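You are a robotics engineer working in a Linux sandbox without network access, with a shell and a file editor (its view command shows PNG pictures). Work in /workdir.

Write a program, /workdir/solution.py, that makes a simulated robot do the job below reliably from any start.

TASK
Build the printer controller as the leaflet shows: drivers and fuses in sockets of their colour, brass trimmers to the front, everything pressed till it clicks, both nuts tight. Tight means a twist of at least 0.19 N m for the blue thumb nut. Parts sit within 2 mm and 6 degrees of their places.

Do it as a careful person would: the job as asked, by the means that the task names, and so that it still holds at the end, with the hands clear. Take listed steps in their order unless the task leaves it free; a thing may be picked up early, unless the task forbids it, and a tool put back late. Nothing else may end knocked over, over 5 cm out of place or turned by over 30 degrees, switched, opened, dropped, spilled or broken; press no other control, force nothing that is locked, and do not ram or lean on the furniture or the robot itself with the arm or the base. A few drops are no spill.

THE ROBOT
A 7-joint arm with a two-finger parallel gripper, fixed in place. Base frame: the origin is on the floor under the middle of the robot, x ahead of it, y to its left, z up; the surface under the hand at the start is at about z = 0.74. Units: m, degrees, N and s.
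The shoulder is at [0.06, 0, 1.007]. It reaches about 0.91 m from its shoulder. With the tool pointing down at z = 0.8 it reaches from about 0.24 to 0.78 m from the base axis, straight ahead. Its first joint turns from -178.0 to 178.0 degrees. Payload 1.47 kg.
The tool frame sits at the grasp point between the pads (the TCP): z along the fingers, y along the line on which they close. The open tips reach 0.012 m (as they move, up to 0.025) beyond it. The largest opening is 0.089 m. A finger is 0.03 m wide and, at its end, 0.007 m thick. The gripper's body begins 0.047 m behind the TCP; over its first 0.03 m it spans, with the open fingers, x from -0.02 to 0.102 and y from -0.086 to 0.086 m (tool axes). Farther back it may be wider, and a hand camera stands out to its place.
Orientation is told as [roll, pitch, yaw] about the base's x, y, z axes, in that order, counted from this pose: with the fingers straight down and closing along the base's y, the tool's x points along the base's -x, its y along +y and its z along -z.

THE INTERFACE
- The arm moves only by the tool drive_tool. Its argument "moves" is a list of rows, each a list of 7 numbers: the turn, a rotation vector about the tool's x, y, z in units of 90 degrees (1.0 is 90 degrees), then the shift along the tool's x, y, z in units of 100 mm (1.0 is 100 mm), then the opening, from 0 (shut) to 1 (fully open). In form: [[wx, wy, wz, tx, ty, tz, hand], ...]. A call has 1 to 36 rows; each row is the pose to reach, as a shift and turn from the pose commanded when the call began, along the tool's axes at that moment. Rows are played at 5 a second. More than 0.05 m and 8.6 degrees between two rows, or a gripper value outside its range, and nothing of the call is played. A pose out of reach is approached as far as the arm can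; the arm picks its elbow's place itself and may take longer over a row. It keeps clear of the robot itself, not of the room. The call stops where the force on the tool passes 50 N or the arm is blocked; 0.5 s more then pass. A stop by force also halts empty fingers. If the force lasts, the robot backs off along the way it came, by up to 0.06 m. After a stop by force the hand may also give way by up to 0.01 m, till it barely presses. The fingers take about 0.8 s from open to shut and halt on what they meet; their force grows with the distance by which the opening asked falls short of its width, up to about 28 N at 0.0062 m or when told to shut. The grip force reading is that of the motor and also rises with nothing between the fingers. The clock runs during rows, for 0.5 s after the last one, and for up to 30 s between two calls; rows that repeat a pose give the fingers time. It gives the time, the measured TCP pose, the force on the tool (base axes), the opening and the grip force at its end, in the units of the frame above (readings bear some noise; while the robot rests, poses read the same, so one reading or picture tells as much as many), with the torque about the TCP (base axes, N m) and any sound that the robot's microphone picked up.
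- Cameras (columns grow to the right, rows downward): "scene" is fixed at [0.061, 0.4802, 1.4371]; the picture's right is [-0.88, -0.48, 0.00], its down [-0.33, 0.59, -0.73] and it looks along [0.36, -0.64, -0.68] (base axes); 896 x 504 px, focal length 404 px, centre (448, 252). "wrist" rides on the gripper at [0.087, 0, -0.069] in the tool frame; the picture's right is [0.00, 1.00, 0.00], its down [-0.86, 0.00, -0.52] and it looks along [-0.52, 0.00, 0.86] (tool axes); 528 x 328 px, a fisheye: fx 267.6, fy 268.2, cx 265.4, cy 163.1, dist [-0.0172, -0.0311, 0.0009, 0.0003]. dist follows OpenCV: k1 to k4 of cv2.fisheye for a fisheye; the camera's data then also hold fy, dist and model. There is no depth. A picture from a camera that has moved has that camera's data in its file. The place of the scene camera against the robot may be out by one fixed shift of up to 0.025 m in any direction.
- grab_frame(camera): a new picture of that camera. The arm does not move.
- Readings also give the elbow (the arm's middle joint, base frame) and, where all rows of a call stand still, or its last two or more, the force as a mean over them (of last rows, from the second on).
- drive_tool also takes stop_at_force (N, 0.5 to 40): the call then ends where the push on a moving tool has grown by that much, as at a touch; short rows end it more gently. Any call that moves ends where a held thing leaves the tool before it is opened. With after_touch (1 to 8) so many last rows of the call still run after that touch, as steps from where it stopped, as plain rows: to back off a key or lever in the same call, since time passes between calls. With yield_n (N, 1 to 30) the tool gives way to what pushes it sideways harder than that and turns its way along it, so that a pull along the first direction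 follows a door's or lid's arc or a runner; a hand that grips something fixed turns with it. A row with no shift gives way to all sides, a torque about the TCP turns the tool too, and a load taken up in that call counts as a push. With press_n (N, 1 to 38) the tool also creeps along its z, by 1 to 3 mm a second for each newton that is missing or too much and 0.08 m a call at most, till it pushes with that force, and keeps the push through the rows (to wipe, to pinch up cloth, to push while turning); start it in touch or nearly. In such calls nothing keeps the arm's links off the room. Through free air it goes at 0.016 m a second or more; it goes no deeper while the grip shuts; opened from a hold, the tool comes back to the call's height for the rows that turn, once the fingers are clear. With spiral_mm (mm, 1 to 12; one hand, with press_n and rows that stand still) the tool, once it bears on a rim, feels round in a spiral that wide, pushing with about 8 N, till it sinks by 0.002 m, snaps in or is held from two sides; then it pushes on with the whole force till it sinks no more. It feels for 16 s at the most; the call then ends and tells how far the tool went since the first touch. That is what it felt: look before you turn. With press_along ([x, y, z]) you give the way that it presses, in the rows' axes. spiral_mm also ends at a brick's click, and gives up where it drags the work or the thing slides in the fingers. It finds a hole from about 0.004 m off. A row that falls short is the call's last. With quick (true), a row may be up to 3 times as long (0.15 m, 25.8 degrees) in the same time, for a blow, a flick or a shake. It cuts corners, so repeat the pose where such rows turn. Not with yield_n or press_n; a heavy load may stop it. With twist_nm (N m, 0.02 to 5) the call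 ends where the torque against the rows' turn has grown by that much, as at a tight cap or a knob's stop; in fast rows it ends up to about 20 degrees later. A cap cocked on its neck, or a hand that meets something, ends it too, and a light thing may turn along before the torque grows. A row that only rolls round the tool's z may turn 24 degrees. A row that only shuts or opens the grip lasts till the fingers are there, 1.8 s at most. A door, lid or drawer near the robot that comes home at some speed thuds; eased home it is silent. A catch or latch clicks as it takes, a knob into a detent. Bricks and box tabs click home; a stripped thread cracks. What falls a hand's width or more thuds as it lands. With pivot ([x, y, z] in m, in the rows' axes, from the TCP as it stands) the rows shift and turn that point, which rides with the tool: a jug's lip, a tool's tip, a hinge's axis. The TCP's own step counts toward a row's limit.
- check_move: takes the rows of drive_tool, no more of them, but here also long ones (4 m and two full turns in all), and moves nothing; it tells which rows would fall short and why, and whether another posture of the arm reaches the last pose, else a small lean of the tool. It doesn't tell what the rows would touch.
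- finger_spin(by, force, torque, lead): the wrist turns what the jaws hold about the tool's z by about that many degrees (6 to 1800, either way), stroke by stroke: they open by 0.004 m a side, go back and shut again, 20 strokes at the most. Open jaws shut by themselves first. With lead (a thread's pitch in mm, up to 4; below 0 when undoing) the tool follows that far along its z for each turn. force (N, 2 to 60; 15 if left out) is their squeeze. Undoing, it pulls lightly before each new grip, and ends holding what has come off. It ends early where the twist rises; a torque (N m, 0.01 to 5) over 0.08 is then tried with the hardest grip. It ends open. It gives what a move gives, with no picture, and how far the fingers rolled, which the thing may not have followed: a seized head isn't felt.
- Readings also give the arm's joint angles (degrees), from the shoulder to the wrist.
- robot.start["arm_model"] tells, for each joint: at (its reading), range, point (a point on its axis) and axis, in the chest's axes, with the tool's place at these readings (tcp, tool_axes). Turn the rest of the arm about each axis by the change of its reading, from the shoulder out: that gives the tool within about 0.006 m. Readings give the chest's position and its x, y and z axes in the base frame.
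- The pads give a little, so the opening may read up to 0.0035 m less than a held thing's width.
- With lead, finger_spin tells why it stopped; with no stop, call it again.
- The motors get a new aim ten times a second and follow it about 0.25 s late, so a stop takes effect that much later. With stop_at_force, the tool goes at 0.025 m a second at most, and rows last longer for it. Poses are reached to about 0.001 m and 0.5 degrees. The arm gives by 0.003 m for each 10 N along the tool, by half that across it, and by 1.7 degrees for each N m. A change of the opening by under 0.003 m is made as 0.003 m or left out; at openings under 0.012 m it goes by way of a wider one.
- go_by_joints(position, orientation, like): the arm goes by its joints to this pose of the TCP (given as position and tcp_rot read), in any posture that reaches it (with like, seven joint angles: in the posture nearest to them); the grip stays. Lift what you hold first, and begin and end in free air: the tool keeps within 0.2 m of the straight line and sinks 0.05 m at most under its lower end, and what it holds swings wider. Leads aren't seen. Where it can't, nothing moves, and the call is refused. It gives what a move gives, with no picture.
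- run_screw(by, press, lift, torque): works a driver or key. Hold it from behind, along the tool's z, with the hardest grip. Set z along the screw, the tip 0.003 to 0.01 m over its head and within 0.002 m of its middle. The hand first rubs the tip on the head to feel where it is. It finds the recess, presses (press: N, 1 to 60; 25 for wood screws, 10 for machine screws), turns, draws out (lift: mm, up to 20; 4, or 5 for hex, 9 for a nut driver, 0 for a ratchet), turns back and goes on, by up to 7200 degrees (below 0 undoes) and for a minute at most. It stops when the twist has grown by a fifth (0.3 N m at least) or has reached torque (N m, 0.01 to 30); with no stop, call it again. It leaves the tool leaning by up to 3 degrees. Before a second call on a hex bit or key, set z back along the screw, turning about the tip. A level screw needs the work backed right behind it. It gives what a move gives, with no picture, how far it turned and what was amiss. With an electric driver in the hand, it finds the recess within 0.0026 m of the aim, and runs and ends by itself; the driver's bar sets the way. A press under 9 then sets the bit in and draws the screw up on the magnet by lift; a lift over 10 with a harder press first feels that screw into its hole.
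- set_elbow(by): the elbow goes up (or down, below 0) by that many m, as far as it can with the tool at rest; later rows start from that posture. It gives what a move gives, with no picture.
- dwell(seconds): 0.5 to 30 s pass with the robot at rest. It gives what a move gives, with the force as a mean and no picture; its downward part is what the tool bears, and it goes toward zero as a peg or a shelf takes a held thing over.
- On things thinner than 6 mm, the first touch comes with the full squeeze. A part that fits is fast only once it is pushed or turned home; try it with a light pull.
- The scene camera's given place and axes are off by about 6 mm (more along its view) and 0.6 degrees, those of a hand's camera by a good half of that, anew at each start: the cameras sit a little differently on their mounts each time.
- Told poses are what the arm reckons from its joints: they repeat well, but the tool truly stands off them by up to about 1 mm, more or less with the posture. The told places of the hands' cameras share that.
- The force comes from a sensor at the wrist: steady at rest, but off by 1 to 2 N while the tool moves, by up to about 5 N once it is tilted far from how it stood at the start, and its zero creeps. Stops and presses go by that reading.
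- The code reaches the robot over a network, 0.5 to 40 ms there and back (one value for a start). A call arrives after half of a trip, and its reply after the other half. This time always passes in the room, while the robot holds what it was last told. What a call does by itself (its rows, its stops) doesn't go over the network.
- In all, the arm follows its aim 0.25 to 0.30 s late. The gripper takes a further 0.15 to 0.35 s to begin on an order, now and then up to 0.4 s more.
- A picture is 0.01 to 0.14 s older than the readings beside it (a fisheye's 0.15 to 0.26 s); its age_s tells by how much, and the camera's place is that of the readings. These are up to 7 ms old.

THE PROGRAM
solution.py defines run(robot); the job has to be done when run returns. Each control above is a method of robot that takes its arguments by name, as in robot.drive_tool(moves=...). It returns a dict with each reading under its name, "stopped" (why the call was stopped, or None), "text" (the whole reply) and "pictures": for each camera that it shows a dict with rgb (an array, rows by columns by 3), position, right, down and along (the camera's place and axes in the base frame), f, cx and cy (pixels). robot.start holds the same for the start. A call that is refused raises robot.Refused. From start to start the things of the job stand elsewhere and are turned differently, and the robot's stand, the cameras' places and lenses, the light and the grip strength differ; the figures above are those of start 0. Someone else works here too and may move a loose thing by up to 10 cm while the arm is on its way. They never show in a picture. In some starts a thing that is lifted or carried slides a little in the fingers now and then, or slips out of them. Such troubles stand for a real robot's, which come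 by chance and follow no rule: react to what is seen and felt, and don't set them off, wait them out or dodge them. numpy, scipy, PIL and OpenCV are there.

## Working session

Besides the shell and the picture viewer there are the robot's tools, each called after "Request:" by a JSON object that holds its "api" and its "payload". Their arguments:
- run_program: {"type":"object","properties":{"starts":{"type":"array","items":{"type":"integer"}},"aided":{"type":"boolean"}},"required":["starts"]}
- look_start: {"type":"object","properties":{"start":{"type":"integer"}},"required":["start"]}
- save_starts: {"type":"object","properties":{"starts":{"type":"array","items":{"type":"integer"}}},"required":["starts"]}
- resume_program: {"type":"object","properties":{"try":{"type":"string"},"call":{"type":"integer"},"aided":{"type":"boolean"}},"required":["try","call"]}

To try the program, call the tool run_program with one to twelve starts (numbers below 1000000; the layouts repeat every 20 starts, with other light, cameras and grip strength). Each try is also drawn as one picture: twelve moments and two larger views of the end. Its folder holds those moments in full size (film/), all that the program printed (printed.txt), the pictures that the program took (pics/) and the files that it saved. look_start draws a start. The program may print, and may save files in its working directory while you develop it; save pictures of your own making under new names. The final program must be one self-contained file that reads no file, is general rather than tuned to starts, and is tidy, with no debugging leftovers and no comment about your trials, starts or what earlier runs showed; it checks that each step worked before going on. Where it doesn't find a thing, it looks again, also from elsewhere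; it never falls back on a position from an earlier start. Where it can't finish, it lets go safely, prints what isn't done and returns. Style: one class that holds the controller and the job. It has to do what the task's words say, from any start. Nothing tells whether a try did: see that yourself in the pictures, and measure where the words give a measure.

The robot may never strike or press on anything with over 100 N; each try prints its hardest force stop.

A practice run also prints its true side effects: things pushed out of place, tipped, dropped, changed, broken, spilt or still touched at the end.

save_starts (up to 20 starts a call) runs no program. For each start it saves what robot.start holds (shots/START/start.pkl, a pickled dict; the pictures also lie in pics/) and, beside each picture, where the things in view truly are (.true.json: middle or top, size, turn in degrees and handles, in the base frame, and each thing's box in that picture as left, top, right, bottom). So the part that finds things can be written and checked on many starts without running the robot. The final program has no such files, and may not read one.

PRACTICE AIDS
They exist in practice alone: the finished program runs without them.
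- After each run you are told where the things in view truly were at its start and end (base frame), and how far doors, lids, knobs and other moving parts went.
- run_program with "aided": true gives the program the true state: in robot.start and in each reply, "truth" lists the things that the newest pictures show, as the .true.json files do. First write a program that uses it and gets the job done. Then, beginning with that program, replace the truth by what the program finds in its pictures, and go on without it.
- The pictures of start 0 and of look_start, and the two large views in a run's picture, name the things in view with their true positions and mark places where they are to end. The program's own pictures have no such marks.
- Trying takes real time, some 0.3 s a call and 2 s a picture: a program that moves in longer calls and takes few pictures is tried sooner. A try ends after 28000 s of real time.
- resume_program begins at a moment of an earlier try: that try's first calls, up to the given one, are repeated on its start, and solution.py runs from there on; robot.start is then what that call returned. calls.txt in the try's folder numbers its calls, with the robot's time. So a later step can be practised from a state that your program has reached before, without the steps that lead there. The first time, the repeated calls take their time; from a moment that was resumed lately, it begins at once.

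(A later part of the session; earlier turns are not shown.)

```bash
cd /workdir && sed -n 1,440p src/f_class.py
```

```text
class ControllerBuilder:
    """The arm's controller and the job."""

    def __init__(self, robot):
        self.robot, self.mishaps = robot, (Trouble, robot.Refused, np.linalg.LinAlgError, cv2.error)
        self.clicked = self.bumped = self.lost = False
        self.note(robot.start)
        self.aim, self.opening = self.tool, 1.0
        picture = robot.start["pictures"]["wrist"]
        axes = Rotation.from_matrix(np.c_[picture["right"], picture["down"], picture["along"]])
        self.mount = self.told_mount = inv(self.tool) @ pose(picture["position"], axes.as_matrix())
        self.table = 0.74
        self.base = self.bench = self.loose = self.usual = self.held = self.doubted = None
        self.fixed, self.holder = np.zeros((2, *BENCH_CELLS[::-1]), np.float32)
        self.untouched = np.ones(BENCH_CELLS[::-1], bool)
        self.views, self.portraits, self.spots, self.fitted = [], [], [], []
        self.bad_guesses, self.bad_grips, self.places, self.last_held = [], [], [], {}

    # ------------------------------------------------------------ moving

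    def note(self, reply):
        axes = Rotation.from_euler("xyz", reply["tcp_rot"], degrees=True).as_matrix() @ np.diag([-1, 1, -1])
        self.tool, self.gap = pose(reply["position"], axes), reply["finger_gap"]
        self.joints = reply["joint angles"]
        for sound in re.findall(r"\b(snap|click|pop)\b", reply["text"]):
            self.clicked = sound != "pop"
        return reply

    def rows(self, poses):
        rows, last = [], np.zeros(3)
        for T in poses:
            step = inv(self.aim) @ T
            short = Rotation.from_matrix(step[:3, :3]).as_rotvec(degrees=True)
            last = min(short, short - 360 * unit(short + 1e-9), key=lambda way: np.linalg.norm(way - last))
            rows.append([*map(float, last / 90), *map(float, step[:3, 3] * 10), self.opening])
        return rows

    def play(self, poses, **options):
        """One call along the poses; tells whether it ran to its end."""
        reply = self.note(self.robot.drive_tool(moves=self.rows(poses), **options))
        distance, angle = apart(self.tool, poses[-1])
        on_aim = not reply["stopped"] and "press_n" not in options and distance < 3 * MM and angle < 2
        self.aim = poses[-1] if on_aim else self.tool
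        self.bumped = "force" in (reply["stopped"] or "") or np.linalg.norm(reply["ft_force"]) > 15
        if self.held:
            self.last_held[self.held.part.name] = self.tool @ self.held.pose
            if self.gap < self.held.width / 2 or "left the tool" in reply["text"]:
                self.lost, self.held = True, None
                raise Trouble("it slipped out of the fingers")
        return not reply["stopped"] and distance < 15 * MM and angle < 4

    def rest(self):
        self.note(self.robot.dwell(seconds=0.8))
        self.aim = self.tool

    def follow(self, goals, step=0.045):
        """Goes by way of some poses; tells whether it got there."""
        poses = subdivide([self.aim, *goals], step, 7.5)
        return all(self.play(poses[first:first + 22]) for first in range(0, len(poses), 22))

    def move(self, goal, step=0.01):
        if not self.follow([goal], step):
            raise Trouble("the arm stopped short")

    def settle(self, goal):
        """Goes to a pose nearby as exactly as the arm can."""
        for _ in range(2):
            distance, angle = apart(self.tool, goal)
            if distance < 0.5 * MM and angle < 0.5:
                break
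            self.move(goal)
            self.rest()

    def creep(self, goal, force, step):
        """Goes toward a pose till something is touched; tells how much higher the tool stays."""
        poses = subdivide([self.aim, goal], step, 2)
        all(self.play(poses[first:first + 36], stop_at_force=force) for first in range(0, len(poses), 36))
        return self.tool[2, 3] - goal[2, 3]

    def feel(self, goal):
        """Goes down to where a touch is due, at a pose or just under it."""
        if self.creep(shift(0, 0, -5 * MM) @ goal, 4, 1 * MM) < 1 * MM:
            raise Trouble("nothing was felt at its place")

    def press(self, force):
        """Pushes straight down, giving way to the sides."""
        self.play([self.aim] * 6, press_n=force, press_along=[*map(float, -self.aim[2, :3])], yield_n=2)

    def lift(self, by, step=0.01):
        self.move(shift(0, 0, by) @ self.aim, step)

    def set_gap(self, gap):
        self.opening = opening_for(gap)
        self.play([self.aim] * 3)

    def obstacles(self):
        return np.maximum.reduce([self.loose, self.fixed, self.holder])

    def overlap(self, tool, gap, heights):
        """How much of the hand (cubic mm) would be inside things."""
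        points, volumes = hand_points(round(gap, 3))
        points = apply(tool, points)
        return volumes[points[:, 2] - self.table < heights[cells_of(points, self.base)]].sum()

    def safe_heights(self, stances):
        """For each stance of a way, the least height of the TCP at which hand and load pass well over everything."""
        if self.loose is None:
            return self.table + TRAVEL
        gaps = {round(self.gap, 2), round(self.opening * FULL_GAP, 2)}
        points = np.concatenate([hand_points(gap)[0] for gap in gaps])
        if self.held:
            points = np.r_[points, apply(self.held.pose, self.held.part.model.points)]
        heights, needed = np.maximum(widened(self.obstacles(), 22 * MM), 18 * MM), []
        for T in map(from_stance, stances):
            there = apply(T, points)
            needed.append(np.max(heights[cells_of(there, self.base)] - there[:, 2] + T[2, 3]))
        return self.table + np.minimum(maximum_filter1d(needed, 5) + 20 * MM, TRAVEL + 0.04)

    def route(self, goal):
        """A way to a pose that the arm can follow: up, round the robot, and down. None if there is none."""
        start = to_stance(self.aim, -self.joints[6])
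        ends = [to_stance(goal)]
        if abs(ends[0][3]) > 150:
            ends.append(to_stance(goal, -ends[0][3]))
        via = way_round(self.aim[:3, 3], goal[:3, 3], self.base) if self.held and not self.held.part.large else []
        for points, end in itertools.product([via, []] if via else [via], ends):
            stances = blend_stances(start, end, points)
            stances[:, 2] = np.maximum(stances[:, 2], self.safe_heights(stances))
            for stance in [*stances] * 2:
                stance[1] -= overstretch(from_stance(stance))
            poses = [*map(from_stance, stances), goal]
            if "every row is in reach" in self.robot.check_move(moves=self.rows(poses))["text"]:
                return poses
        return None

    def mend_posture(self, always=False):
        """Brings elbow and wrist, which wander off as the hand moves, back over the line from shoulder to hand."""
        if not always and abs(self.joints[2]) < 65 and abs(self.joints[4]) < 90:
            return
        angle, _, _, roll, *lean = to_stance(self.aim)
        clear = self.table + 0.22
        self.follow(self.route(from_stance((angle, 0.42, clear, roll, *lean))) or [self.aim])
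        for most in (120, 90, 60, 30, 0):
            for _ in range(4):
                if self.tool[2, 3] < clear - 0.04:
                    self.follow([shift(0.04 * Z) @ self.aim])
            roll = np.clip(roll, -most, most)
            goal = from_stance((angle, 0.42, clear, roll, 0, 0))
            log('mend', np.round(self.joints))
            with contextlib.suppress(self.robot.Refused):
                self.note(self.robot.go_by_joints(position=goal[:3, 3].tolist(),
                                                  orientation=[0, 0, wrap(angle + roll + 180)],
                                                  like=[angle, -15, 0, 130, 0, 60, -roll]))
                return self.rest()
        raise Trouble("the arm is stuck at a joint's stop")

    def travel(self, goal):
        for _ in range(2):
            poses = self.route(goal)
            if poses and self.follow(poses):
                return
            log('travel failed', poses is None)
            if poses and self.bumped:
                raise Trouble("the hand met something on its way")
            self.mend_posture(always=True)
        raise Trouble("a pose is out of reach")

    def best_in_reach(self, options):
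        """The cheapest of some options whose tool pose, and the one that is to follow it, the arm can get to."""
        options = [option for option in options if roll_of(option.tool) < 165 and not overstretch(option.tool)]
        for option in sorted(options, key=lambda option: option.cost + 20 * max(roll_of(option.tool) - 135, 0))[:60]:
            if all(self.route(T) for T in (option.tool, *getattr(option, "then", ()))):
                return option
        raise Trouble("no pose for it is in reach")

    # ------------------------------------------------------------ looking

    def look(self):
        self.rest()
        picture = self.robot.grab_frame(camera="wrist")["pictures"]["wrist"]
        view = Record(tool=self.tool, gap=self.gap, camera=self.tool @ self.mount, softness=0.85,
                      rgb=picture["rgb"].astype(np.float32) / 255, size=picture["rgb"].shape[1::-1],
                      focal=np.array([picture["f"], picture["fy"]]), centre=np.array([picture["cx"], picture["cy"]]),
                      lens=np.r_[picture["dist"][::-1], 1])
        view.hidden = hidden_by_hand(view, 9 if self.mount is self.told_mount else 2)
        return view

    def unblocked(self, view, top):
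        """The view without the pixels in which the assembly hides whatever is lower than top."""
        pixels, hidden = pixel_grid(view.size), view.hidden.copy()
        for z in np.arange(top - self.table, 58 * MM, 6 * MM):
            hidden |= self.fixed[cells_of(on_level(view, pixels, self.table + z), self.base)] > z
        return Record(**{**vars(view), "hidden": hidden})

    def sight_pose(self, point, distance, side, tilt):
        """The pose from which the camera sees a point a little above the picture's middle, clear of the fingers."""
        T = hand_pose((0, 0, 0), side, tilt)
        return shift(point - apply(T @ self.mount, unit(np.array([0, -0.1, 1])) * distance)) @ T

    def go_see(self, point, distance, sides, tilts):
        """Looks at a point from the first of these stances that is in reach, else from farther out."""
        outward = unit((point - SHOULDER) * (1, 1, 0))
        stances = itertools.product((0, 0.05, -0.05, 0.1), sides, tilts)
        options = [Record(tool=self.sight_pose(point + away * outward, distance, side, tilt), cost=1000 * rank)
                   for rank, (away, side, tilt) in enumerate(stances)]
        self.opening = 1.0
        self.mend_posture()
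        self.travel(self.best_in_reach(options).tool)
        return self.look()

    def close_views(self, point, distance, count=2):
        """Looks at a point from different sides, with the hand and the line of sight clear of things."""
        heights, views = widened(self.obstacles(), 8 * MM) + 10 * MM, []
        self.opening = 1.0
        for _ in range(count):
            self.mend_posture()
            options = []
            for side, tilt, farther in itertools.product(range(0, 360, 30), (0, 20, -15, 40), (0, 0.04, 0.09)):
                T = self.sight_pose(point, distance + farther, side, tilt)
                sight = np.linspace(point, (T @ self.mount)[:3, 3], 20)[2:]
                cost = 300 * np.sum(self.fixed[cells_of(sight, self.base)] > sight[:, 2] - self.table)
                cost += self.overlap(T, FULL_GAP, heights) + 6000 * farther + 5 * abs(tilt) + apart(T, self.tool)[1]
                for view in views:
                    cost += 9000 * max(unit(sight[-1] - point) @ unit(view.camera[:3, 3] - point) - 0.7, 0)
                options.append(Record(tool=T, cost=cost))
            self.travel(self.best_in_reach(options).tool)
            views.append(self.look())
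        return views

    # ------------------------------------------------------------ getting to know the bench

    def find_base(self):
        """The white cover stands out from afar; the dull base is then looked for in front of it."""
        own = bearing(self.tool[:3, 3])
        for angle in [own, *sorted(range(-90, 91, 30), key=lambda angle: abs(angle - own / 2))]:
            with contextlib.suppress(Trouble):
                point = SHOULDER + apply(turn(Z, angle), (0.5, 0, self.table))
                view = self.go_see(point, 0.45, [angle], [25, 10])
                score, T = find_large(view, COVER.model, shift(point) @ turn(Z, angle - 90), 0.45, 90)
                for ahead in (0.13, 0.22, 0) if score > 0.55 else ():
                    guess = level(T @ shift(0, -ahead, 0), self.table)
                    view = self.go_see(guess[:3, 3], 0.3, [bearing(guess[:3, 3])], [10, 25])
                    score, base = find_large(view, BASE, guess, 0.3, 30)
                    result = fit([view], BASE, base, (10, 10, 5, 0.1, 0.1, 5), (3, 2, 1))
                    if result and score > 0.45 and result.score > 0.35:
                        return level(result.pose, self.table)
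        raise Trouble("the base was not found")

    def calibrate(self, model, T):
        """Looks at a fixed thing from all round: tells its pose, and sets how the camera really sits on the hand."""
        stances = ((-135, 0, 0.23), (-90, 25, 0.2), (-45, 0, 0.23), (0, 10, 0.21), (45, 0, 0.23), (90, 25, 0.2),
                   (135, 0, 0.23))
        point = T[:3, 3]
        views = [self.go_see(point, distance, [bearing(point) + roll], [tilt]) for roll, tilt, distance in stances]
        self.mount, T = solve_mount(views, model, T, self.mount, self.told_mount)
        return T

    def survey(self):
        """Looks over the whole bench, and notes where things stand and how high."""
        back = heading(self.base[:3, 1])
        points = [(0.02 + x * way, y, 0) for y, way in ((0.14, 1), (0, -1), (-0.15, 1))
                  for x in (-0.3, -0.15, 0, 0.15, 0.3)]
        self.views = [self.go_see(point, 0.25, [back, back + 80, back - 80], [25, 12])
                      for point in apply(self.base, points)]
        self.usual = table_tone(self.views, self.base)
        for view in self.views:
            view.bare, view.pale = bare_table(view, self.usual), colourless(view, self.usual)
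        self.chart()
        if (T := find_holder(self.views, self.spots)) is not None:
            for view in self.views:
                view.bare |= grow(draw(view, HOLDER.model, T) > 0, 3) & ~view.pale.hidden
            self.chart()
            self.holder = solid_heights(HOLDER.model, T, self.base)
            self.spots += [spot_at(apply(T, (0, s * SLOT_Y * MM, 0)), area=0) for s in SIDES]
        self.untouched &= self.loose > 0

    def portray(self):
        """Keeps pictures of the assembly from all round, against which a part dropped on it will show."""
        point, back = apply(self.base, 0.02 * Z), heading(self.base[:3, 1])
        self.portraits = [self.go_see(point, 0.2, [back + roll], [tilt, 10])
                          for roll, tilt in ((-125, -5), (-45, -5), (0, 25), (45, -5), (125, -5))]

    def chart(self):
        """Draws the map of loose things from the survey's pictures, and lists the spots where small parts may be."""
        self.loose, bench = height_map(self.views, self.base)
        self.loose[widened(self.fixed, 4 * MM) > 0] = 0
        free = self.loose > 0
        for part in (BOARD, COVER):
            T = None if part in self.fitted else next(self.large_sightings(part), None)
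            if T is not None:
                free &= ~self.flatten(part, T, 0)
                self.loose = np.maximum(self.loose, widened(solid_heights(part.model, T, self.base), 4 * MM))
        card = leaflet_heights(self.views[:5], self.base)
        self.bench = bench & (card == 0)
        self.spots = spots_on(free & self.bench, self.base)
        self.loose[~bench] = 50 * MM
        self.loose[~grow(bench, 30)] = 130 * MM
        self.loose = np.maximum(self.loose, card)

    def flatten(self, part, T, height):
        """Lowers the map where a part is known to be, or to have been; tells those cells."""
        cells = widened(solid_heights(part.model, T, self.base), 4 * MM) > 0
        self.loose[cells] = np.minimum(self.loose[cells], height * (height > 5 * MM))
        return cells

    def large_sightings(self, part):
        usual = apply(self.base, (0, 0.13 if part is COVER else -0.14, 0.25))
        views = sorted(self.views, key=lambda view: np.linalg.norm(view.camera[:3, 3] - usual))
        for height, view in itertools.product((STAND, 50 * MM)[:1 + self.lost], views):
            below = shift(*view.camera[:2, 3], self.table + height) @ pose(rot=self.base[:3, :3])
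            score, T = find_large(view, part.model, below, 0.26, part.period // 2)
            if score > 0.5:
                yield level(T, self.table + STAND)

    def is_new(self, point):
        """Whether what lies at a point has come there, or has been touched, since the first survey."""
        return not self.untouched[cells_of(point, self.base)]

    def disturb(self, part, point):
        self.untouched &= np.linalg.norm((bench_points(self.base, 0) - point)[..., :2], axis=2) > part.radius + 6 * MM

    def on_assembly(self, point):
        return self.fixed[cells_of(point, self.base)] > 6 * MM

    def rests_at(self, part, point):
        return part.rests + part.falls if part in FUSES or self.is_new(point) else part.rests

    def promise(self, part, spot):
        """How like the part a spot of the survey looked, and where; each vain visit counts against it."""
        if part.name not in spot.matches:
            matches = []
            for view in views_of(self.views, spot.at)[:2]:
                score, T = find_small(view, part, self.rests_at(part, spot.at), spot.at, spot.search, 30)[0]
                matches.append((score - 0.2 * (score > 0.4 and not has_its_colour([view], part, T, self.usual)), T))
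            matches = matches or [(0, shift(spot.at))]
            alone = spot.area < (3.4 * part.radius) ** 2 and self.loose[cells_of(spot.at, self.base)] < 50 * MM
            spot.matches[part.name] = np.mean([score for score, _ in matches]) + 0.15 * alone, matches[0][1]
        score, T = spot.matches[part.name]
        visits = sum(tried is part and apart(T, S)[0] < 15 * MM for tried, S in self.bad_guesses)
        return score - 0.2 * visits + 0.15 * self.is_new(apply(T, part.middle)), T

    def guesses(self, part, count, least):
        if part.large:
            if self.lost and part.name in self.last_held:
                yield level(self.last_held[part.name], self.table + STAND)
            yield from itertools.islice(self.large_sightings(part), count // 2)
            return
        for _ in range(count):
            score, T = max((self.promise(part, spot) for spot in self.spots), key=lambda match: match[0],
                           default=(0, None))
            log('ranked', part.name, round(float(score), 2), T is not None and show(T)[:2])
            if score > least:
                yield T

    def inspect(self, part, T):
        """The exact pose of a part that should be near T, or None."""
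        middle = apply(T, part.middle)
        if part.large:
            views = self.close_views(middle, 0.2, 2 + self.lost)
            result = (recognise_fallen if self.lost else recognise_large)(views, part, T)
            log('inspect', part.name, result and (show(result.pose), round(result.score, 2)))
            found = result and result.score > (0.53 if self.lost else 0.4)
        else:
            views = self.close_views(middle, 0.16, 4 if self.is_new(middle) and (self.lost or part is SINK) else 2)
            views = [self.unblocked(view, self.table + 2 * part.radius) for view in views]
            result = recognise(views, part, self.rests_at(part, middle), np.r_[middle[:2], self.table], 18 * MM)
            log('inspect', part.name, result and (show(result.pose), round(result.score, 2), round(result.likeness, 2), bool(has_its_colour(views, part, result.pose, self.usual))))
            found = (result and result.score + result.likeness > 1.1 and result.score > 0.5 * (part is SINK)
                     and has_its_colour(views, part, result.pose, self.usual)
                     and not self.on_assembly(apply(result.pose, part.middle)))
        if not found:
            return None
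        T = right_way_up(views, part, result.pose, self.usual)
        raised = part.large or part in FUSES and self.holder[cells_of(middle, self.base)] > 0
        flat = laid_flat(part, T, self.table + np.array([0, part.stand if upright(T) else HOLDER_PLATE][:1 + raised]))
        if flat is None or part.large and self.lost:
            return T
        return fit(views, part.model, flat, (2, 2, 0.05, 0.05, 0.05, 2)).pose

    def find_stray(self, part):
        """The pose of a lost part on the assembly or beside it, found by what has changed there; or None."""
        views, changes, self.opening = [], [], 1.0
        for earlier in self.portraits:
            self.mend_posture()
            self.travel(earlier.tool)
            views.append(view := self.look())
            changes.append(Record(**{**vars(view), "hidden": view.hidden | earlier.hidden}))
            changes[-1].changed = changed(view, earlier, self.table + 18 * MM) & ~bare_table(view, self.usual)
        point, share = stray_point(changes, self.base, part.radius)
        point[2] = max(point[2], self.table + 7 * MM)
        log('stray', part.name, apply(inv(self.base), point) / MM, round(share, 2))
        if share < 0.15:
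            return None
        if not self.on_assembly(point):
            self.disturb(part, point)
            if (T := self.inspect(part, shift(point - part.middle))) is not None:
                return T
        result = tumbled_pose(views, [cut_out(view, self.usual) for view in changes], part, point)
        log('tumbled', result and (show(inv(self.base) @ result.pose), round(result.score, 2), round(result.likeness, 2), bool(has_its_colour(views, part, result.pose, self.usual))))
        if result and (result.score + result.likeness > 0.8 or share > 0.55 and self.on_assembly(point)):
            self.doubted = right_way_up(views, part, result.pose, self.usual)
            return self.doubted
        return None

    def locate(self, part):
        """Inspects the likeliest places. If the part is at none of them, or has been lost, surveys the bench anew,
        and in the end searches those pictures all over. None if it is not found."""
        if self.lost and self.portraits and not part.large and (T := self.find_stray(part)) is not None:
            return T
        for stage, (count, least) in enumerate(((3 * (not self.lost), 0.68), (4, 0.6), (8, 0.45))):
            if stage == 1:
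                self.survey()
            if stage == 2:
                points = bench_points(self.base, 0)[::15, ::15][(self.bench & (self.loose < 50 * MM))[::15, ::15]]
                self.spots += [spot_at(point, search=20 * MM) for point in points if not self.on_assembly(point)]
            for guess in self.guesses(part, count, least):
                self.bad_guesses.append((part, guess))
                if (T := self.inspect(part, guess)) is not None:
                    self.bad_guesses.pop()
                    self.lost &= part.large
                    return T
        self.lost, self.untouched[:] = True, False
        return None

    # ------------------------------------------------------------ taking and putting down

    def seat_for(self, part, seat, hold):
        """Of the seat's poses that look the same, the one that suits the hand with this hold best; or None."""
        seats = [seat @ turn(Z, yaw) for yaw in range(0, 360, part.period)]
        if hold[2, 2] > -0.7:
            return None
        if abs(hold[2, 2]) < 0.93:
            return min(seats, key=lambda S: (S @ inv(hold))[:3, 0] @ self.base[:3, 1])
        best = min(seats, key=lambda S: roll_of(S @ inv(hold)))
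        return best if roll_of(best @ inv(hold)) < 140 else None

    def floor(self, points):
        """The height of the table, or of the fixed things on it, under points."""
```

```bash
cd /workdir && sed -n 440,870p src/f_class.py
```

```text
        """The height of the table, or of the fixed things on it, under points."""
        return self.table + np.maximum(self.fixed, self.holder)[cells_of(points, self.base)]

    def others(self, part, T):
        """The map of everything but a part."""
        own = widened(solid_heights(part.model, T, self.base), 4 * MM) > 0
        return np.maximum.reduce([self.loose * ~own, self.fixed, self.holder])

    def choose_grip(self, part, T, seat, detour=0, any_way=False):
        """The grip that keeps clearest of other things. One that cannot fit the part at once costs the detour."""
        known, heights, grips = np.maximum(self.fixed, self.holder), self.others(part, T), []
        flat = np.abs(T[2, :3]).max() > 0.995 and footing(part, T)[0][2, 3] < self.table + 2 * MM
        ready = seat is not None and (part.large or not self.on_assembly(apply(T, part.middle)))
        for grip in [*top_grips(part, T, self.floor, any_way), *(slanted_grips(part, T) if flat else ())]:
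            across = abs(grip.tool[:3, 1] @ T[:3, 0]) > 0.7
            direct = part in FUSES and across if grip.slanted else grip.plain and upright(T)
            grip.seat = self.seat_for(part, seat, inv(grip.tool) @ T) if direct and ready else None
            grip.cost += self.overlap(grip.tool, grip.gap, heights) * (5 if grip.slanted else 1)
            grip.cost += 10 * self.overlap(grip.tool, grip.gap + 4 * MM, known)
            grip.cost += sum(2000 for bad in self.bad_grips if same_grip(bad, grip))
            grip.risk = grip.cost
            if grip.seat is None and not grip.slanted:
                grip.cost += 3e4 if part in FUSES and upright(T) else detour
            if part in FUSES and across == upright(T):
                grip.cost += 700
            grips.append(grip)
        grip = self.best_in_reach(grips)
        if grip.risk > 1500 and not any_way and not part.large:
            return min(grip, self.choose_grip(part, T, seat, detour, True), key=lambda grip: grip.cost)
        log('grip', part.name, show(inv(T) @ grip.tool), 'cost', round(grip.cost), round(grip.risk), 'w', round(grip.width / MM, 1), 'gap', round(grip.gap / MM, 1), 'slanted' * grip.slanted, 'direct' * (grip.seat is not None))
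        return grip

    def shove(self, part, T):
        """Pushes a part that lies too cramped to be gripped toward free room, if there is a way."""
        heights, middle, options = self.others(part, T), apply(T, part.middle), list(shoves(part, T, self.floor))
        room = cv2.distanceTransform(np.uint8(heights == 0), cv2.DIST_L2, 5) * CELL
        for option in options:
            option.cost += sum(self.overlap(shift(k * option.by) @ option.tool, 0, heights) for k in (0, 0.5, 1))
            option.cost += 4e4 * max(0.025 - room[cells_of(middle + 0.9 * option.by, self.base)], 0)
            option.cost += sum(1500 for place in self.places if np.linalg.norm(place - option.tool[:3, 3]) < 8 * MM)
        try:
            shove = self.best_in_reach(option for option in options if option.cost < 6000)
        except Trouble:
            return
        self.opening = 0
        log('shove', show(inv(self.base) @ shove.tool), self.base[:3, :3].T @ shove.by / MM, round(shove.cost))
        above = shift(0, 0, 2 * part.radius + 5 * MM) @ shove.tool
        self.places.append(shove.tool[:3, 3])
        self.mend_posture()
        self.travel(above)
        self.rest()
        self.settle(above)
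        self.lost, self.bad_grips = True, []
        if self.creep(shove.tool, 4, 2 * MM) < 2 * MM:
            self.creep(shift(shove.by) @ shove.tool, 6, 3 * MM)
            log('shoved', self.base[:3, :3].T @ (self.tool[:3, 3] - shove.tool[:3, 3]) / MM)
            self.move(shift(-3 * MM * unit(shove.by)) @ self.aim)
            self.disturb(part, middle + shove.by)
        raise Trouble("it had to be pushed into the open")

    def look_again(self, part, T):
        """The part's pose as seen from just above it. What two inspections agree on stands if this look fails.
        A heat sink is only seen to be there: in a single view, one fin passes for the next."""
        view, toward = self.unblocked(self.look(), T[2, 3] + 2 * part.radius), unit(self.tool[:3, 0] * (1, 1, 0))
        results = [fit([view], part.model, shift(toward * step * MM) @ T, (2, 2, 0.05, 0.05, 0.05, 4))
                   for step in (0, -1.5, 1.5)]
        result = max(filter(None, results), key=lambda result: result.gain, default=None)
        log('hover', result and (show(result.pose), round(result.score, 2), 'off', twist_between(T, result.pose)[:2] / MM))
        if result and result.score > 0.35 and apart(result.pose, T)[0] < 4 * MM:
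            return T if part is SINK else result.pose
        doubted, self.doubted = self.doubted, T
        if doubted is None or apart(doubted, T)[0] > 2.5 * MM:
            raise Trouble("it is no longer where it was")
        return T

    def take(self, part, T, grip):
        """Looks once more from just above the part, then grips it."""
        above = shift(0, 0, part.size[2] + 12 * MM)
        self.mend_posture()
        self.opening = opening_for(grip.gap)
        self.travel(above @ grip.tool)
        seen = self.look_again(part, T)
        tool, T, middle = seen @ inv(T) @ grip.tool, seen, apply(seen, part.middle)
        self.settle(above @ tool)
        self.bad_grips.append(grip)
        if not part.large:
            self.disturb(part, middle)
        if grip.slanted:
            self.creep(shift(0, 0, 3 * MM) @ tool, 5, 2.5 * MM)
            self.creep(shift(0, 0, -2.5 * MM) @ tool, 3, 0.6 * MM)
            log('slant touch', (self.tool[2, 3] - tool[2, 3]) / MM)
            self.rest()
            self.settle(shift(0, 0, 0.5 * MM) @ pose(np.r_[tool[:2, 3], self.tool[2, 3]], tool[:3, :3]))
            short = self.tool[2, 3] - tool[2, 3]
        else:
            short = self.creep(tool, 5, 2 * MM)
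        log('short', round(short / MM, 1))
        if short > (2.5 * MM if upright(T) else 1.8 * MM):
            raise Trouble("a finger met something")
        self.rest()
        self.set_gap(0)
        least = grip.width - 3 * MM if grip.slanted or grip.square and upright(T) else 3 * MM
        if not least < self.gap < grip.width + 3 * MM:
            raise Trouble("the grip missed it")
        hold = inv(tool) @ T
        hold = pose(hold[:3, 3] + (inv(self.tool) @ tool)[:3, 3] * (1, 0, 1), hold[:3, :3])
        if grip.slanted:
            hold = shift(apply(inv(pose(rot=tool[:3, :3])), -0.6 * MM * Z)) @ hold
        self.held = Record(part=part, pose=hold, rest=T, width=self.gap)
        raised = shift(0, 0, 12 * MM) @ self.aim
        if all(self.creep(raised, 6, 3 * MM) < -4 * MM for _ in range(2)):
            self.held = None
            raise Trouble("it is caught")
        vacated = min(0.7 * part.radius, 20 * MM)
        self.spots = [spot for spot in self.spots if np.linalg.norm((spot.at - middle)[:2]) > vacated]
        self.flatten(part, T, max(footing(part, T)[0][2, 3] - self.table, 0) * 1.2)
        self.bad_grips = []

    def release(self, play=9 * MM):
        gap, self.held = self.held.width + play, None
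        self.set_gap(gap)
        self.lift(30 * MM)

    def free_spots(self):
        """The roomiest places on the bench within easy reach."""
        points = bench_points(self.base, 0)
        free = (self.obstacles() == 0) & np.all(apply(inv(self.base), points)[..., :2] > KIT_CORNER, axis=2)
        room = cv2.distanceTransform(np.uint8(free), cv2.DIST_L2, 5) * CELL
        reach = np.linalg.norm((points - SHOULDER)[..., :2], axis=2)
        merit = np.minimum(room, 0.055) - 0.3 * np.maximum(np.abs(reach - 0.42) - 0.1, 0)
        merit -= 0.02 * np.linalg.norm(points - self.base[:3, 3], axis=2)
        for place in self.places:
            merit -= 0.03 * (np.linalg.norm(points - place, axis=2) < 0.03)
        for _ in range(60):
            cell = np.unravel_index(merit.argmax(), merit.shape)
            yield points[cell], merit[cell] - 10 * max(self.held.part.radius + 8 * MM - room[cell], 0)
            merit[np.linalg.norm(points - points[cell], axis=2) < 0.022] = -1

    def choose_place(self, rest):
        """A free place for the held part, lying as in the pose rest, with room for the grip that is to follow."""
        part, heights, options = self.held.part, widened(self.obstacles(), 4 * MM), []
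        lying = inv(footing(part, rest)[0]) @ rest
        following = sorted(slanted_grips(part, lying), key=lambda grip: grip.cost)[:1]
        for (point, merit), yaw in itertools.product(self.free_spots(), range(0, 360, 15)):
            place = shift(point) @ turn(Z, yaw)
            tool, then = place @ lying @ inv(self.held.pose), [place @ grip.tool for grip in following]
            cost = 2 * self.overlap(tool, self.held.width + 13 * MM, heights) + roll_of(tool) - 2e4 * merit
            for grip, T in zip(following, then):
                cost += 3 * self.overlap(T, grip.gap, heights) + 4 * abs(roll_of(T) - 80)
            options.append(Record(tool=shift(0, 0, 10 * MM) @ tool, cost=cost, pose=place @ lying, then=then))
        return self.best_in_reach(options)

    def put_down(self, rest):
        """Sets the held part on a free place, a large one back where it was; tells its pose there."""
        part = self.held.part
        for last in (False, False, True):
            back = Record(pose=rest, tool=shift(0, 0, 10 * MM) @ rest @ inv(self.held.pose))
            place = back if part.large else self.choose_place(rest)
            self.travel(place.tool)
            short = self.creep(shift(0, 0, -14 * MM) @ place.tool, 3, 1 * MM)
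            log('put down', show(place.pose), 'cost', round(getattr(place, 'cost', 0)), 'touch', round(short / MM - 4, 1))
            self.rest()
            self.places.append(place.pose[:3, 3])
            self.loose = np.maximum(self.loose, solid_heights(part.model, place.pose, self.base))
            if MM < short < 9 * MM or last or part.large:
                break
            self.lift(15 * MM)
        self.release()
        if not part.large:
            self.disturb(part, place.pose[:3, 3])
        self.lost &= part.large
        self.spots.append(spot_at(apply(place.pose, part.middle)))
        self.spots[-1].matches[part.name] = 1.2, place.pose
        return place.pose

    def fetch(self, part, T, seat):
        """Gets the part into the hand in a way that suits its seat, moving or turning it over first if need be."""
        for detour in (400, 2000, 2000, 4000, *[3e4] * 4):
            grip = self.choose_grip(part, T, seat, detour)
            if not part.large and not grip.slanted and grip.risk > (4000, 1200, -1)[min(len(self.bad_grips), 2)]:
                self.make_room(part, T)
                grip = self.choose_grip(part, T, seat, detour)
            if grip.risk > 1e5:
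                raise Trouble("there is no room to grip it")
            self.take(part, T, grip)
            if grip.seat is not None:
                return grip.seat
            rest = self.held.rest
            T = self.inspect(part, self.put_down(turn(grip.tool[:3, 1], -90) @ rest if grip.slanted else rest))
            if T is None:
                raise Trouble("it did not stay where it was put")
        raise Trouble("no grip on it suits its seat")

    def clear_away(self, area, spared=np.inf):
        """Sets aside the small parts that reach into an area of the map, but for one at the point spared;
        tells whether there were any."""
        def in_the_way(part, T):
            return (T is not None and np.linalg.norm(apply(T, part.middle) - spared) > 9 * MM
                    and area[cells_of(apply(T, part.model.points), self.base)].any())

        near, moved = widened(area, 16 * MM), False
        for spot in [spot for spot in self.spots if near[cells_of(spot.at, self.base)]] * 2:
            part = max(SMALL_PARTS, key=lambda part: self.promise(part, spot)[0])
            score, T = self.promise(part, spot)
            log('in the way?', part.name, round(score, 2), show(inv(self.base) @ T))
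            if score > 0.6 and any(spot is other for other in self.spots) and in_the_way(part, T):
                try:
                    if in_the_way(part, T := self.inspect(part, T)):
                        self.take(part, T, self.choose_grip(part, T, None))
                        self.put_down(self.held.rest)
                        self.spots, moved = [other for other in self.spots if other is not spot], True
                except self.mishaps as trouble:
                    self.recover(part, trouble)
        return moved

    def make_room(self, part, T):
        """Takes away the neighbours of a cramped part, or else pushes the part itself into the open."""
        own, middle, lost = solid_heights(part.model, T, self.base), apply(T, part.middle), self.lost
        if self.holder[cells_of(middle, self.base)] and upright(T):
            return
        self.loose, tried, self.bad_grips = np.maximum(self.loose, own), self.bad_grips, []
        moved = not self.on_assembly(middle) and self.clear_away(widened(own, 14 * MM), middle)
        self.lost, self.bad_grips = lost, [] if moved else tried
        if not moved:
            self.shove(part, T)

    # ------------------------------------------------------------ fitting

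    def check_hold(self):
        """Looks how the part sits in the fingers: it may have slid down in them."""
        held, view = self.held, self.look()
        T, axes = self.tool @ held.pose, turn(Z, heading(self.tool[:3, 1]) - 90)[:3, :3]
        firm = fit([view], held.part.model, T, (1.5, 0.7, 0.4, 0.3, 3, 0.5), axes=axes)
        slid = [fit([view], held.part.model, shift(0, 0, -depth * MM) @ T, (0.4, 0.7, 2, 0.3, 3, 0.5), axes=axes)
                for depth in (3, 6, 9)]
        slid = max(filter(None, slid), key=lambda result: result.gain, default=None)
        log('in hand', *[(round(r.score, 2), round(r.gain, 2), axes.T @ twist_between(T, r.pose)[:3] / MM, np.degrees(axes.T @ twist_between(T, r.pose)[3:])) for r in (firm, slid) if r], 'gap', round((self.gap - held.width) / MM, 1))
        if slid and slid.score > 0.45 and T[2, 3] - slid.pose[2, 3] > 2.5 * MM and (not firm or slid.gain > firm.gain):
            held.pose = inv(self.tool) @ slid.pose
        elif abs(self.gap - held.width) > 2 * MM:
            raise Trouble("it has turned in the fingers")

    def offer(self, seat):
        """Brings the held part over its seat, a small one from the nearer side and low, and lowers it till it
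        touches; tells the tool's pose for the seat."""
        part = self.held.part
        above = shift(0, 0, part.entry + 12 * MM)
        row, here = (apply(inv(self.base), T[:3, 3])[1] for T in (seat, self.tool))
        aside = self.base[:3, 1] * (np.copysign(0.06, row if abs(row) > MM else here) - row) * (not part.large)
        stops = [shift(share * aside) @ above @ seat @ inv(self.held.pose) for share in (1, 0.5, 0)]
        self.travel(next(filter(self.route, stops), stops[-1]))
        self.check_hold()
        goal = seat @ inv(self.held.pose)
        self.move(above @ goal, 0.015)
        self.rest()
        self.settle(above @ goal)
        self.feel(goal)
        return goal

    def peck(self, goal):
        """Tries for the opening by straight pushes round the seat: rubbed along, a part would turn in the fingers."""
        for offset in ((0, -1), (0, 1), (-1, 0), (1, 0), (-1, -1), (1, 1), (1, -1), (-1, 1), (0, -2), (0, 2), (0, 0)):
            rim = self.tool[2, 3]
            self.press(13)
            log('pecked', self.base[:3, :3].T @ (self.tool[:3, 3] - goal[:3, 3]) / MM, round((rim - self.tool[2, 3]) / MM, 1))
            sunk = rim - self.tool[2, 3] > (1.5 if self.held.part in FUSES else 0.8) * MM
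            if self.clicked or sunk or self.tool[2, 3] < goal[2, 3] + 3 * MM:
                return
            beside = shift(self.base[:3, :2] @ offset * 1.4 * MM) @ goal
            above = shift(0, 0, rim + 4 * MM - goal[2, 3]) @ beside
            self.press(2)
            self.move(above, 3 * MM)
            self.rest()
            self.settle(above)
            self.feel(beside)
            self.press(7)

    def insert(self, seat):
        """Puts the held part in its place and presses it till it clicks. The cover has no catch."""
        part, self.clicked = self.held.part, False
        goal = self.offer(seat)
        touch = self.tool[2, 3]
        log('touched', seat[:3, :3].T @ (self.tool[:3, 3] - goal[:3, 3]) / MM, 'seat yaw in tool', round(heading(self.held.pose[:3, 0])))

        def stands_out(by):
            return not self.clicked and self.tool[2, 3] > goal[2, 3] + by * MM

        self.press(7)
        log('offered', seat[:3, :3].T @ (self.tool[:3, 3] - goal[:3, 3]) / MM)
        if stands_out(3) and part is not SINK:
            self.peck(goal)
        for force in (16, 26):
            if stands_out(-1.5) and part is not COVER:
                self.press(force)
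            if stands_out(3.3) and self.tool[2, 3] > touch - 3 * MM or part is COVER and stands_out(3.3):
                raise Trouble("it did not go into its place")
        log('pressed', seat[:3, :3].T @ (self.tool[:3, 3] - goal[:3, 3]) / MM, self.clicked)
        self.press(3)
        self.lost = True
        toward_fuses = part in (RADIO, TERMINAL) and abs(self.tool[:3, 1] @ self.base[:3, 0]) > 0.7
        self.release(5 * MM if toward_fuses else 9 * MM)
        if not self.clicked and part is not COVER:
            self.push_home(part, seat)

    def push_home(self, part, seat):
        """Presses with the shut fingertips on a part that sits in its place, harder till it has clicked."""
        top = apply(seat, (0, (10 if part is BOARD else 2 * (part in DRIVERS)) * MM, part.size[2]))
        right = heading(self.base[:3, 0])
        goal = min((hand_pose(top + tip_reach(0) * Z, side) for side in (right, right + 180)), key=roll_of)
        self.opening = 0
        self.mend_posture()
        self.travel(shift(0, 0, 15 * MM) @ goal)
        self.rest()
        self.settle(shift(0, 0, 10 * MM) @ goal)
        self.feel(goal)
        log('tips touch', (self.tool[:3, 3] - goal[:3, 3]) / MM)
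        if self.tool[2, 3] > goal[2, 3] + 4.5 * MM:
            raise Trouble("it stands too high to be pushed home")
        self.press(14)
        for force in (22, 32):
            if not self.clicked:
                self.press(force)
        log('pushed', (self.tool[:3, 3] - goal[:3, 3]) / MM, self.clicked)
        self.press(3)
        self.lift(30 * MM)
        if not self.clicked:
            raise Trouble("it did not click")

    def firm_up(self, steps):
        """Presses fuses and radio module level and all the way down: they click before that, and fingers brush them."""
        for part, seat in (step for step in steps if step[0] in (*FUSES, RADIO)):
            self.clicked = True
            for _ in range(3):
                try:
                    self.push_home(part, self.base @ seat)
                    break
                except self.mishaps as trouble:
                    self.recover(part, trouble)
            if not self.clicked:
                raise Trouble(f"the {part.name} has come loose")

    def screw_on(self, seat):
        """Sets the held nut on its stud and turns it down till the twist tells that it is tight."""
        self.offer(seat)
        self.press(4)
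        log('nut offered', (self.tool[:3, 3] - (seat @ inv(self.held.pose))[:3, 3]) / MM)
        self.held, self.lost, rolled, tight = None, True, 0, False
        while rolled < 4000 and not tight:
            reply = self.note(self.robot.finger_spin(by=1080, force=15, torque=NUT_TWIST, lead=NUT_PITCH))
            rolled, tight = rolled + max(reply["fingers rolled"], 100), "rose to the torque" in reply["text"]
            log('spun', (self.tool[:3, 3] - seat[:3, 3]) / MM, rolled, reply['stopped'])
        self.aim, self.opening = self.tool, opening_for(self.gap)
        self.lift(30 * MM)
        if not tight or rolled < 1500:
            raise Trouble("it did not come tight on the cover")

    def recover(self, part, trouble):
        """Frees the hand, setting down whatever it still holds loose."""
        print(f"{part.name}: {trouble}")
        log('TROUBLE', part.name, trouble)
        self.rest()
        for _ in range(2):
            with contextlib.suppress(*self.mishaps):
                if self.held and not self.clicked:
                    self.lift(30 * MM)
                    self.put_down(self.held.rest)
                    return
        with contextlib.suppress(*self.mishaps):
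            if self.held:
                self.creep(shift(0, 0, -0.25 * (not self.clicked)) @ self.aim, 3, 4 * MM)
                self.held, self.lost = None, True
            self.set_gap(self.gap + 6 * MM * (self.gap > MM))
            self.lift(30 * MM)

    def fit_part(self, part, seat):
        """Finds a part and fits it, anew after each mishap; tells whether it is in."""
        self.bad_grips, self.places, searches = [], [], 0
        for attempt in range(12):
            self.clicked = False
            try:
                T = self.locate(part)
                if T is None:
                    searches += 1
                    raise Trouble("it was not found")
                if part is not NUT and sits_in(part, T, seat) and attempt % 2:
                    if part is not COVER:
                        self.push_home(part, seat)
                else:
                    (self.screw_on if part is NUT else self.insert)(self.fetch(part, T, seat))
                return True
            except self.mishaps as trouble:
                self.recover(part, trouble)
            if self.clicked or searches > 2:
                break
        return self.clicked

    def note_fitted(self, part, seat):
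        self.fitted.append(part)
        self.lost = False
        self.fixed = np.maximum(self.fixed, solid_heights(part.model, seat, self.base))
        for view in self.portraits:
            view.hidden |= grow(draw(view, part.model, seat) > 0, 3)
        if part.large or len(self.fitted) in (6, 11):
            with contextlib.suppress(Trouble):
                self.portray()

    def prepare(self):
        self.base = self.calibrate(BASE, self.find_base())
        self.fixed = solid_heights(BASE, self.base, self.base)
        self.survey()
        self.clear_away(widened(solid_heights(BOARD.model, self.base, self.base), 2 * MM))

    def build(self):
        """Does the leaflet's steps in their order, up to one that fails, and draws the hand back."""
        steps = leaflet()
        try:
            self.prepare()
            for part, seat in steps:
                if part is COVER:
                    self.firm_up(steps)
                if not self.fit_part(part, self.base @ seat):
                    break
                self.note_fitted(part, self.base @ seat)
        except self.mishaps as trouble:
            print(f"Stopped: {trouble}")
        with contextlib.suppress(*self.mishaps):
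            self.travel(shift(0, 0, max(self.table + TRAVEL - self.aim[2, 3], 0)) @ self.aim)
        left = [part.name for part, _ in steps[len(self.fitted):]]
        print("Not fitted: " + ", ".join(left) if left else "The controller is built.")
```

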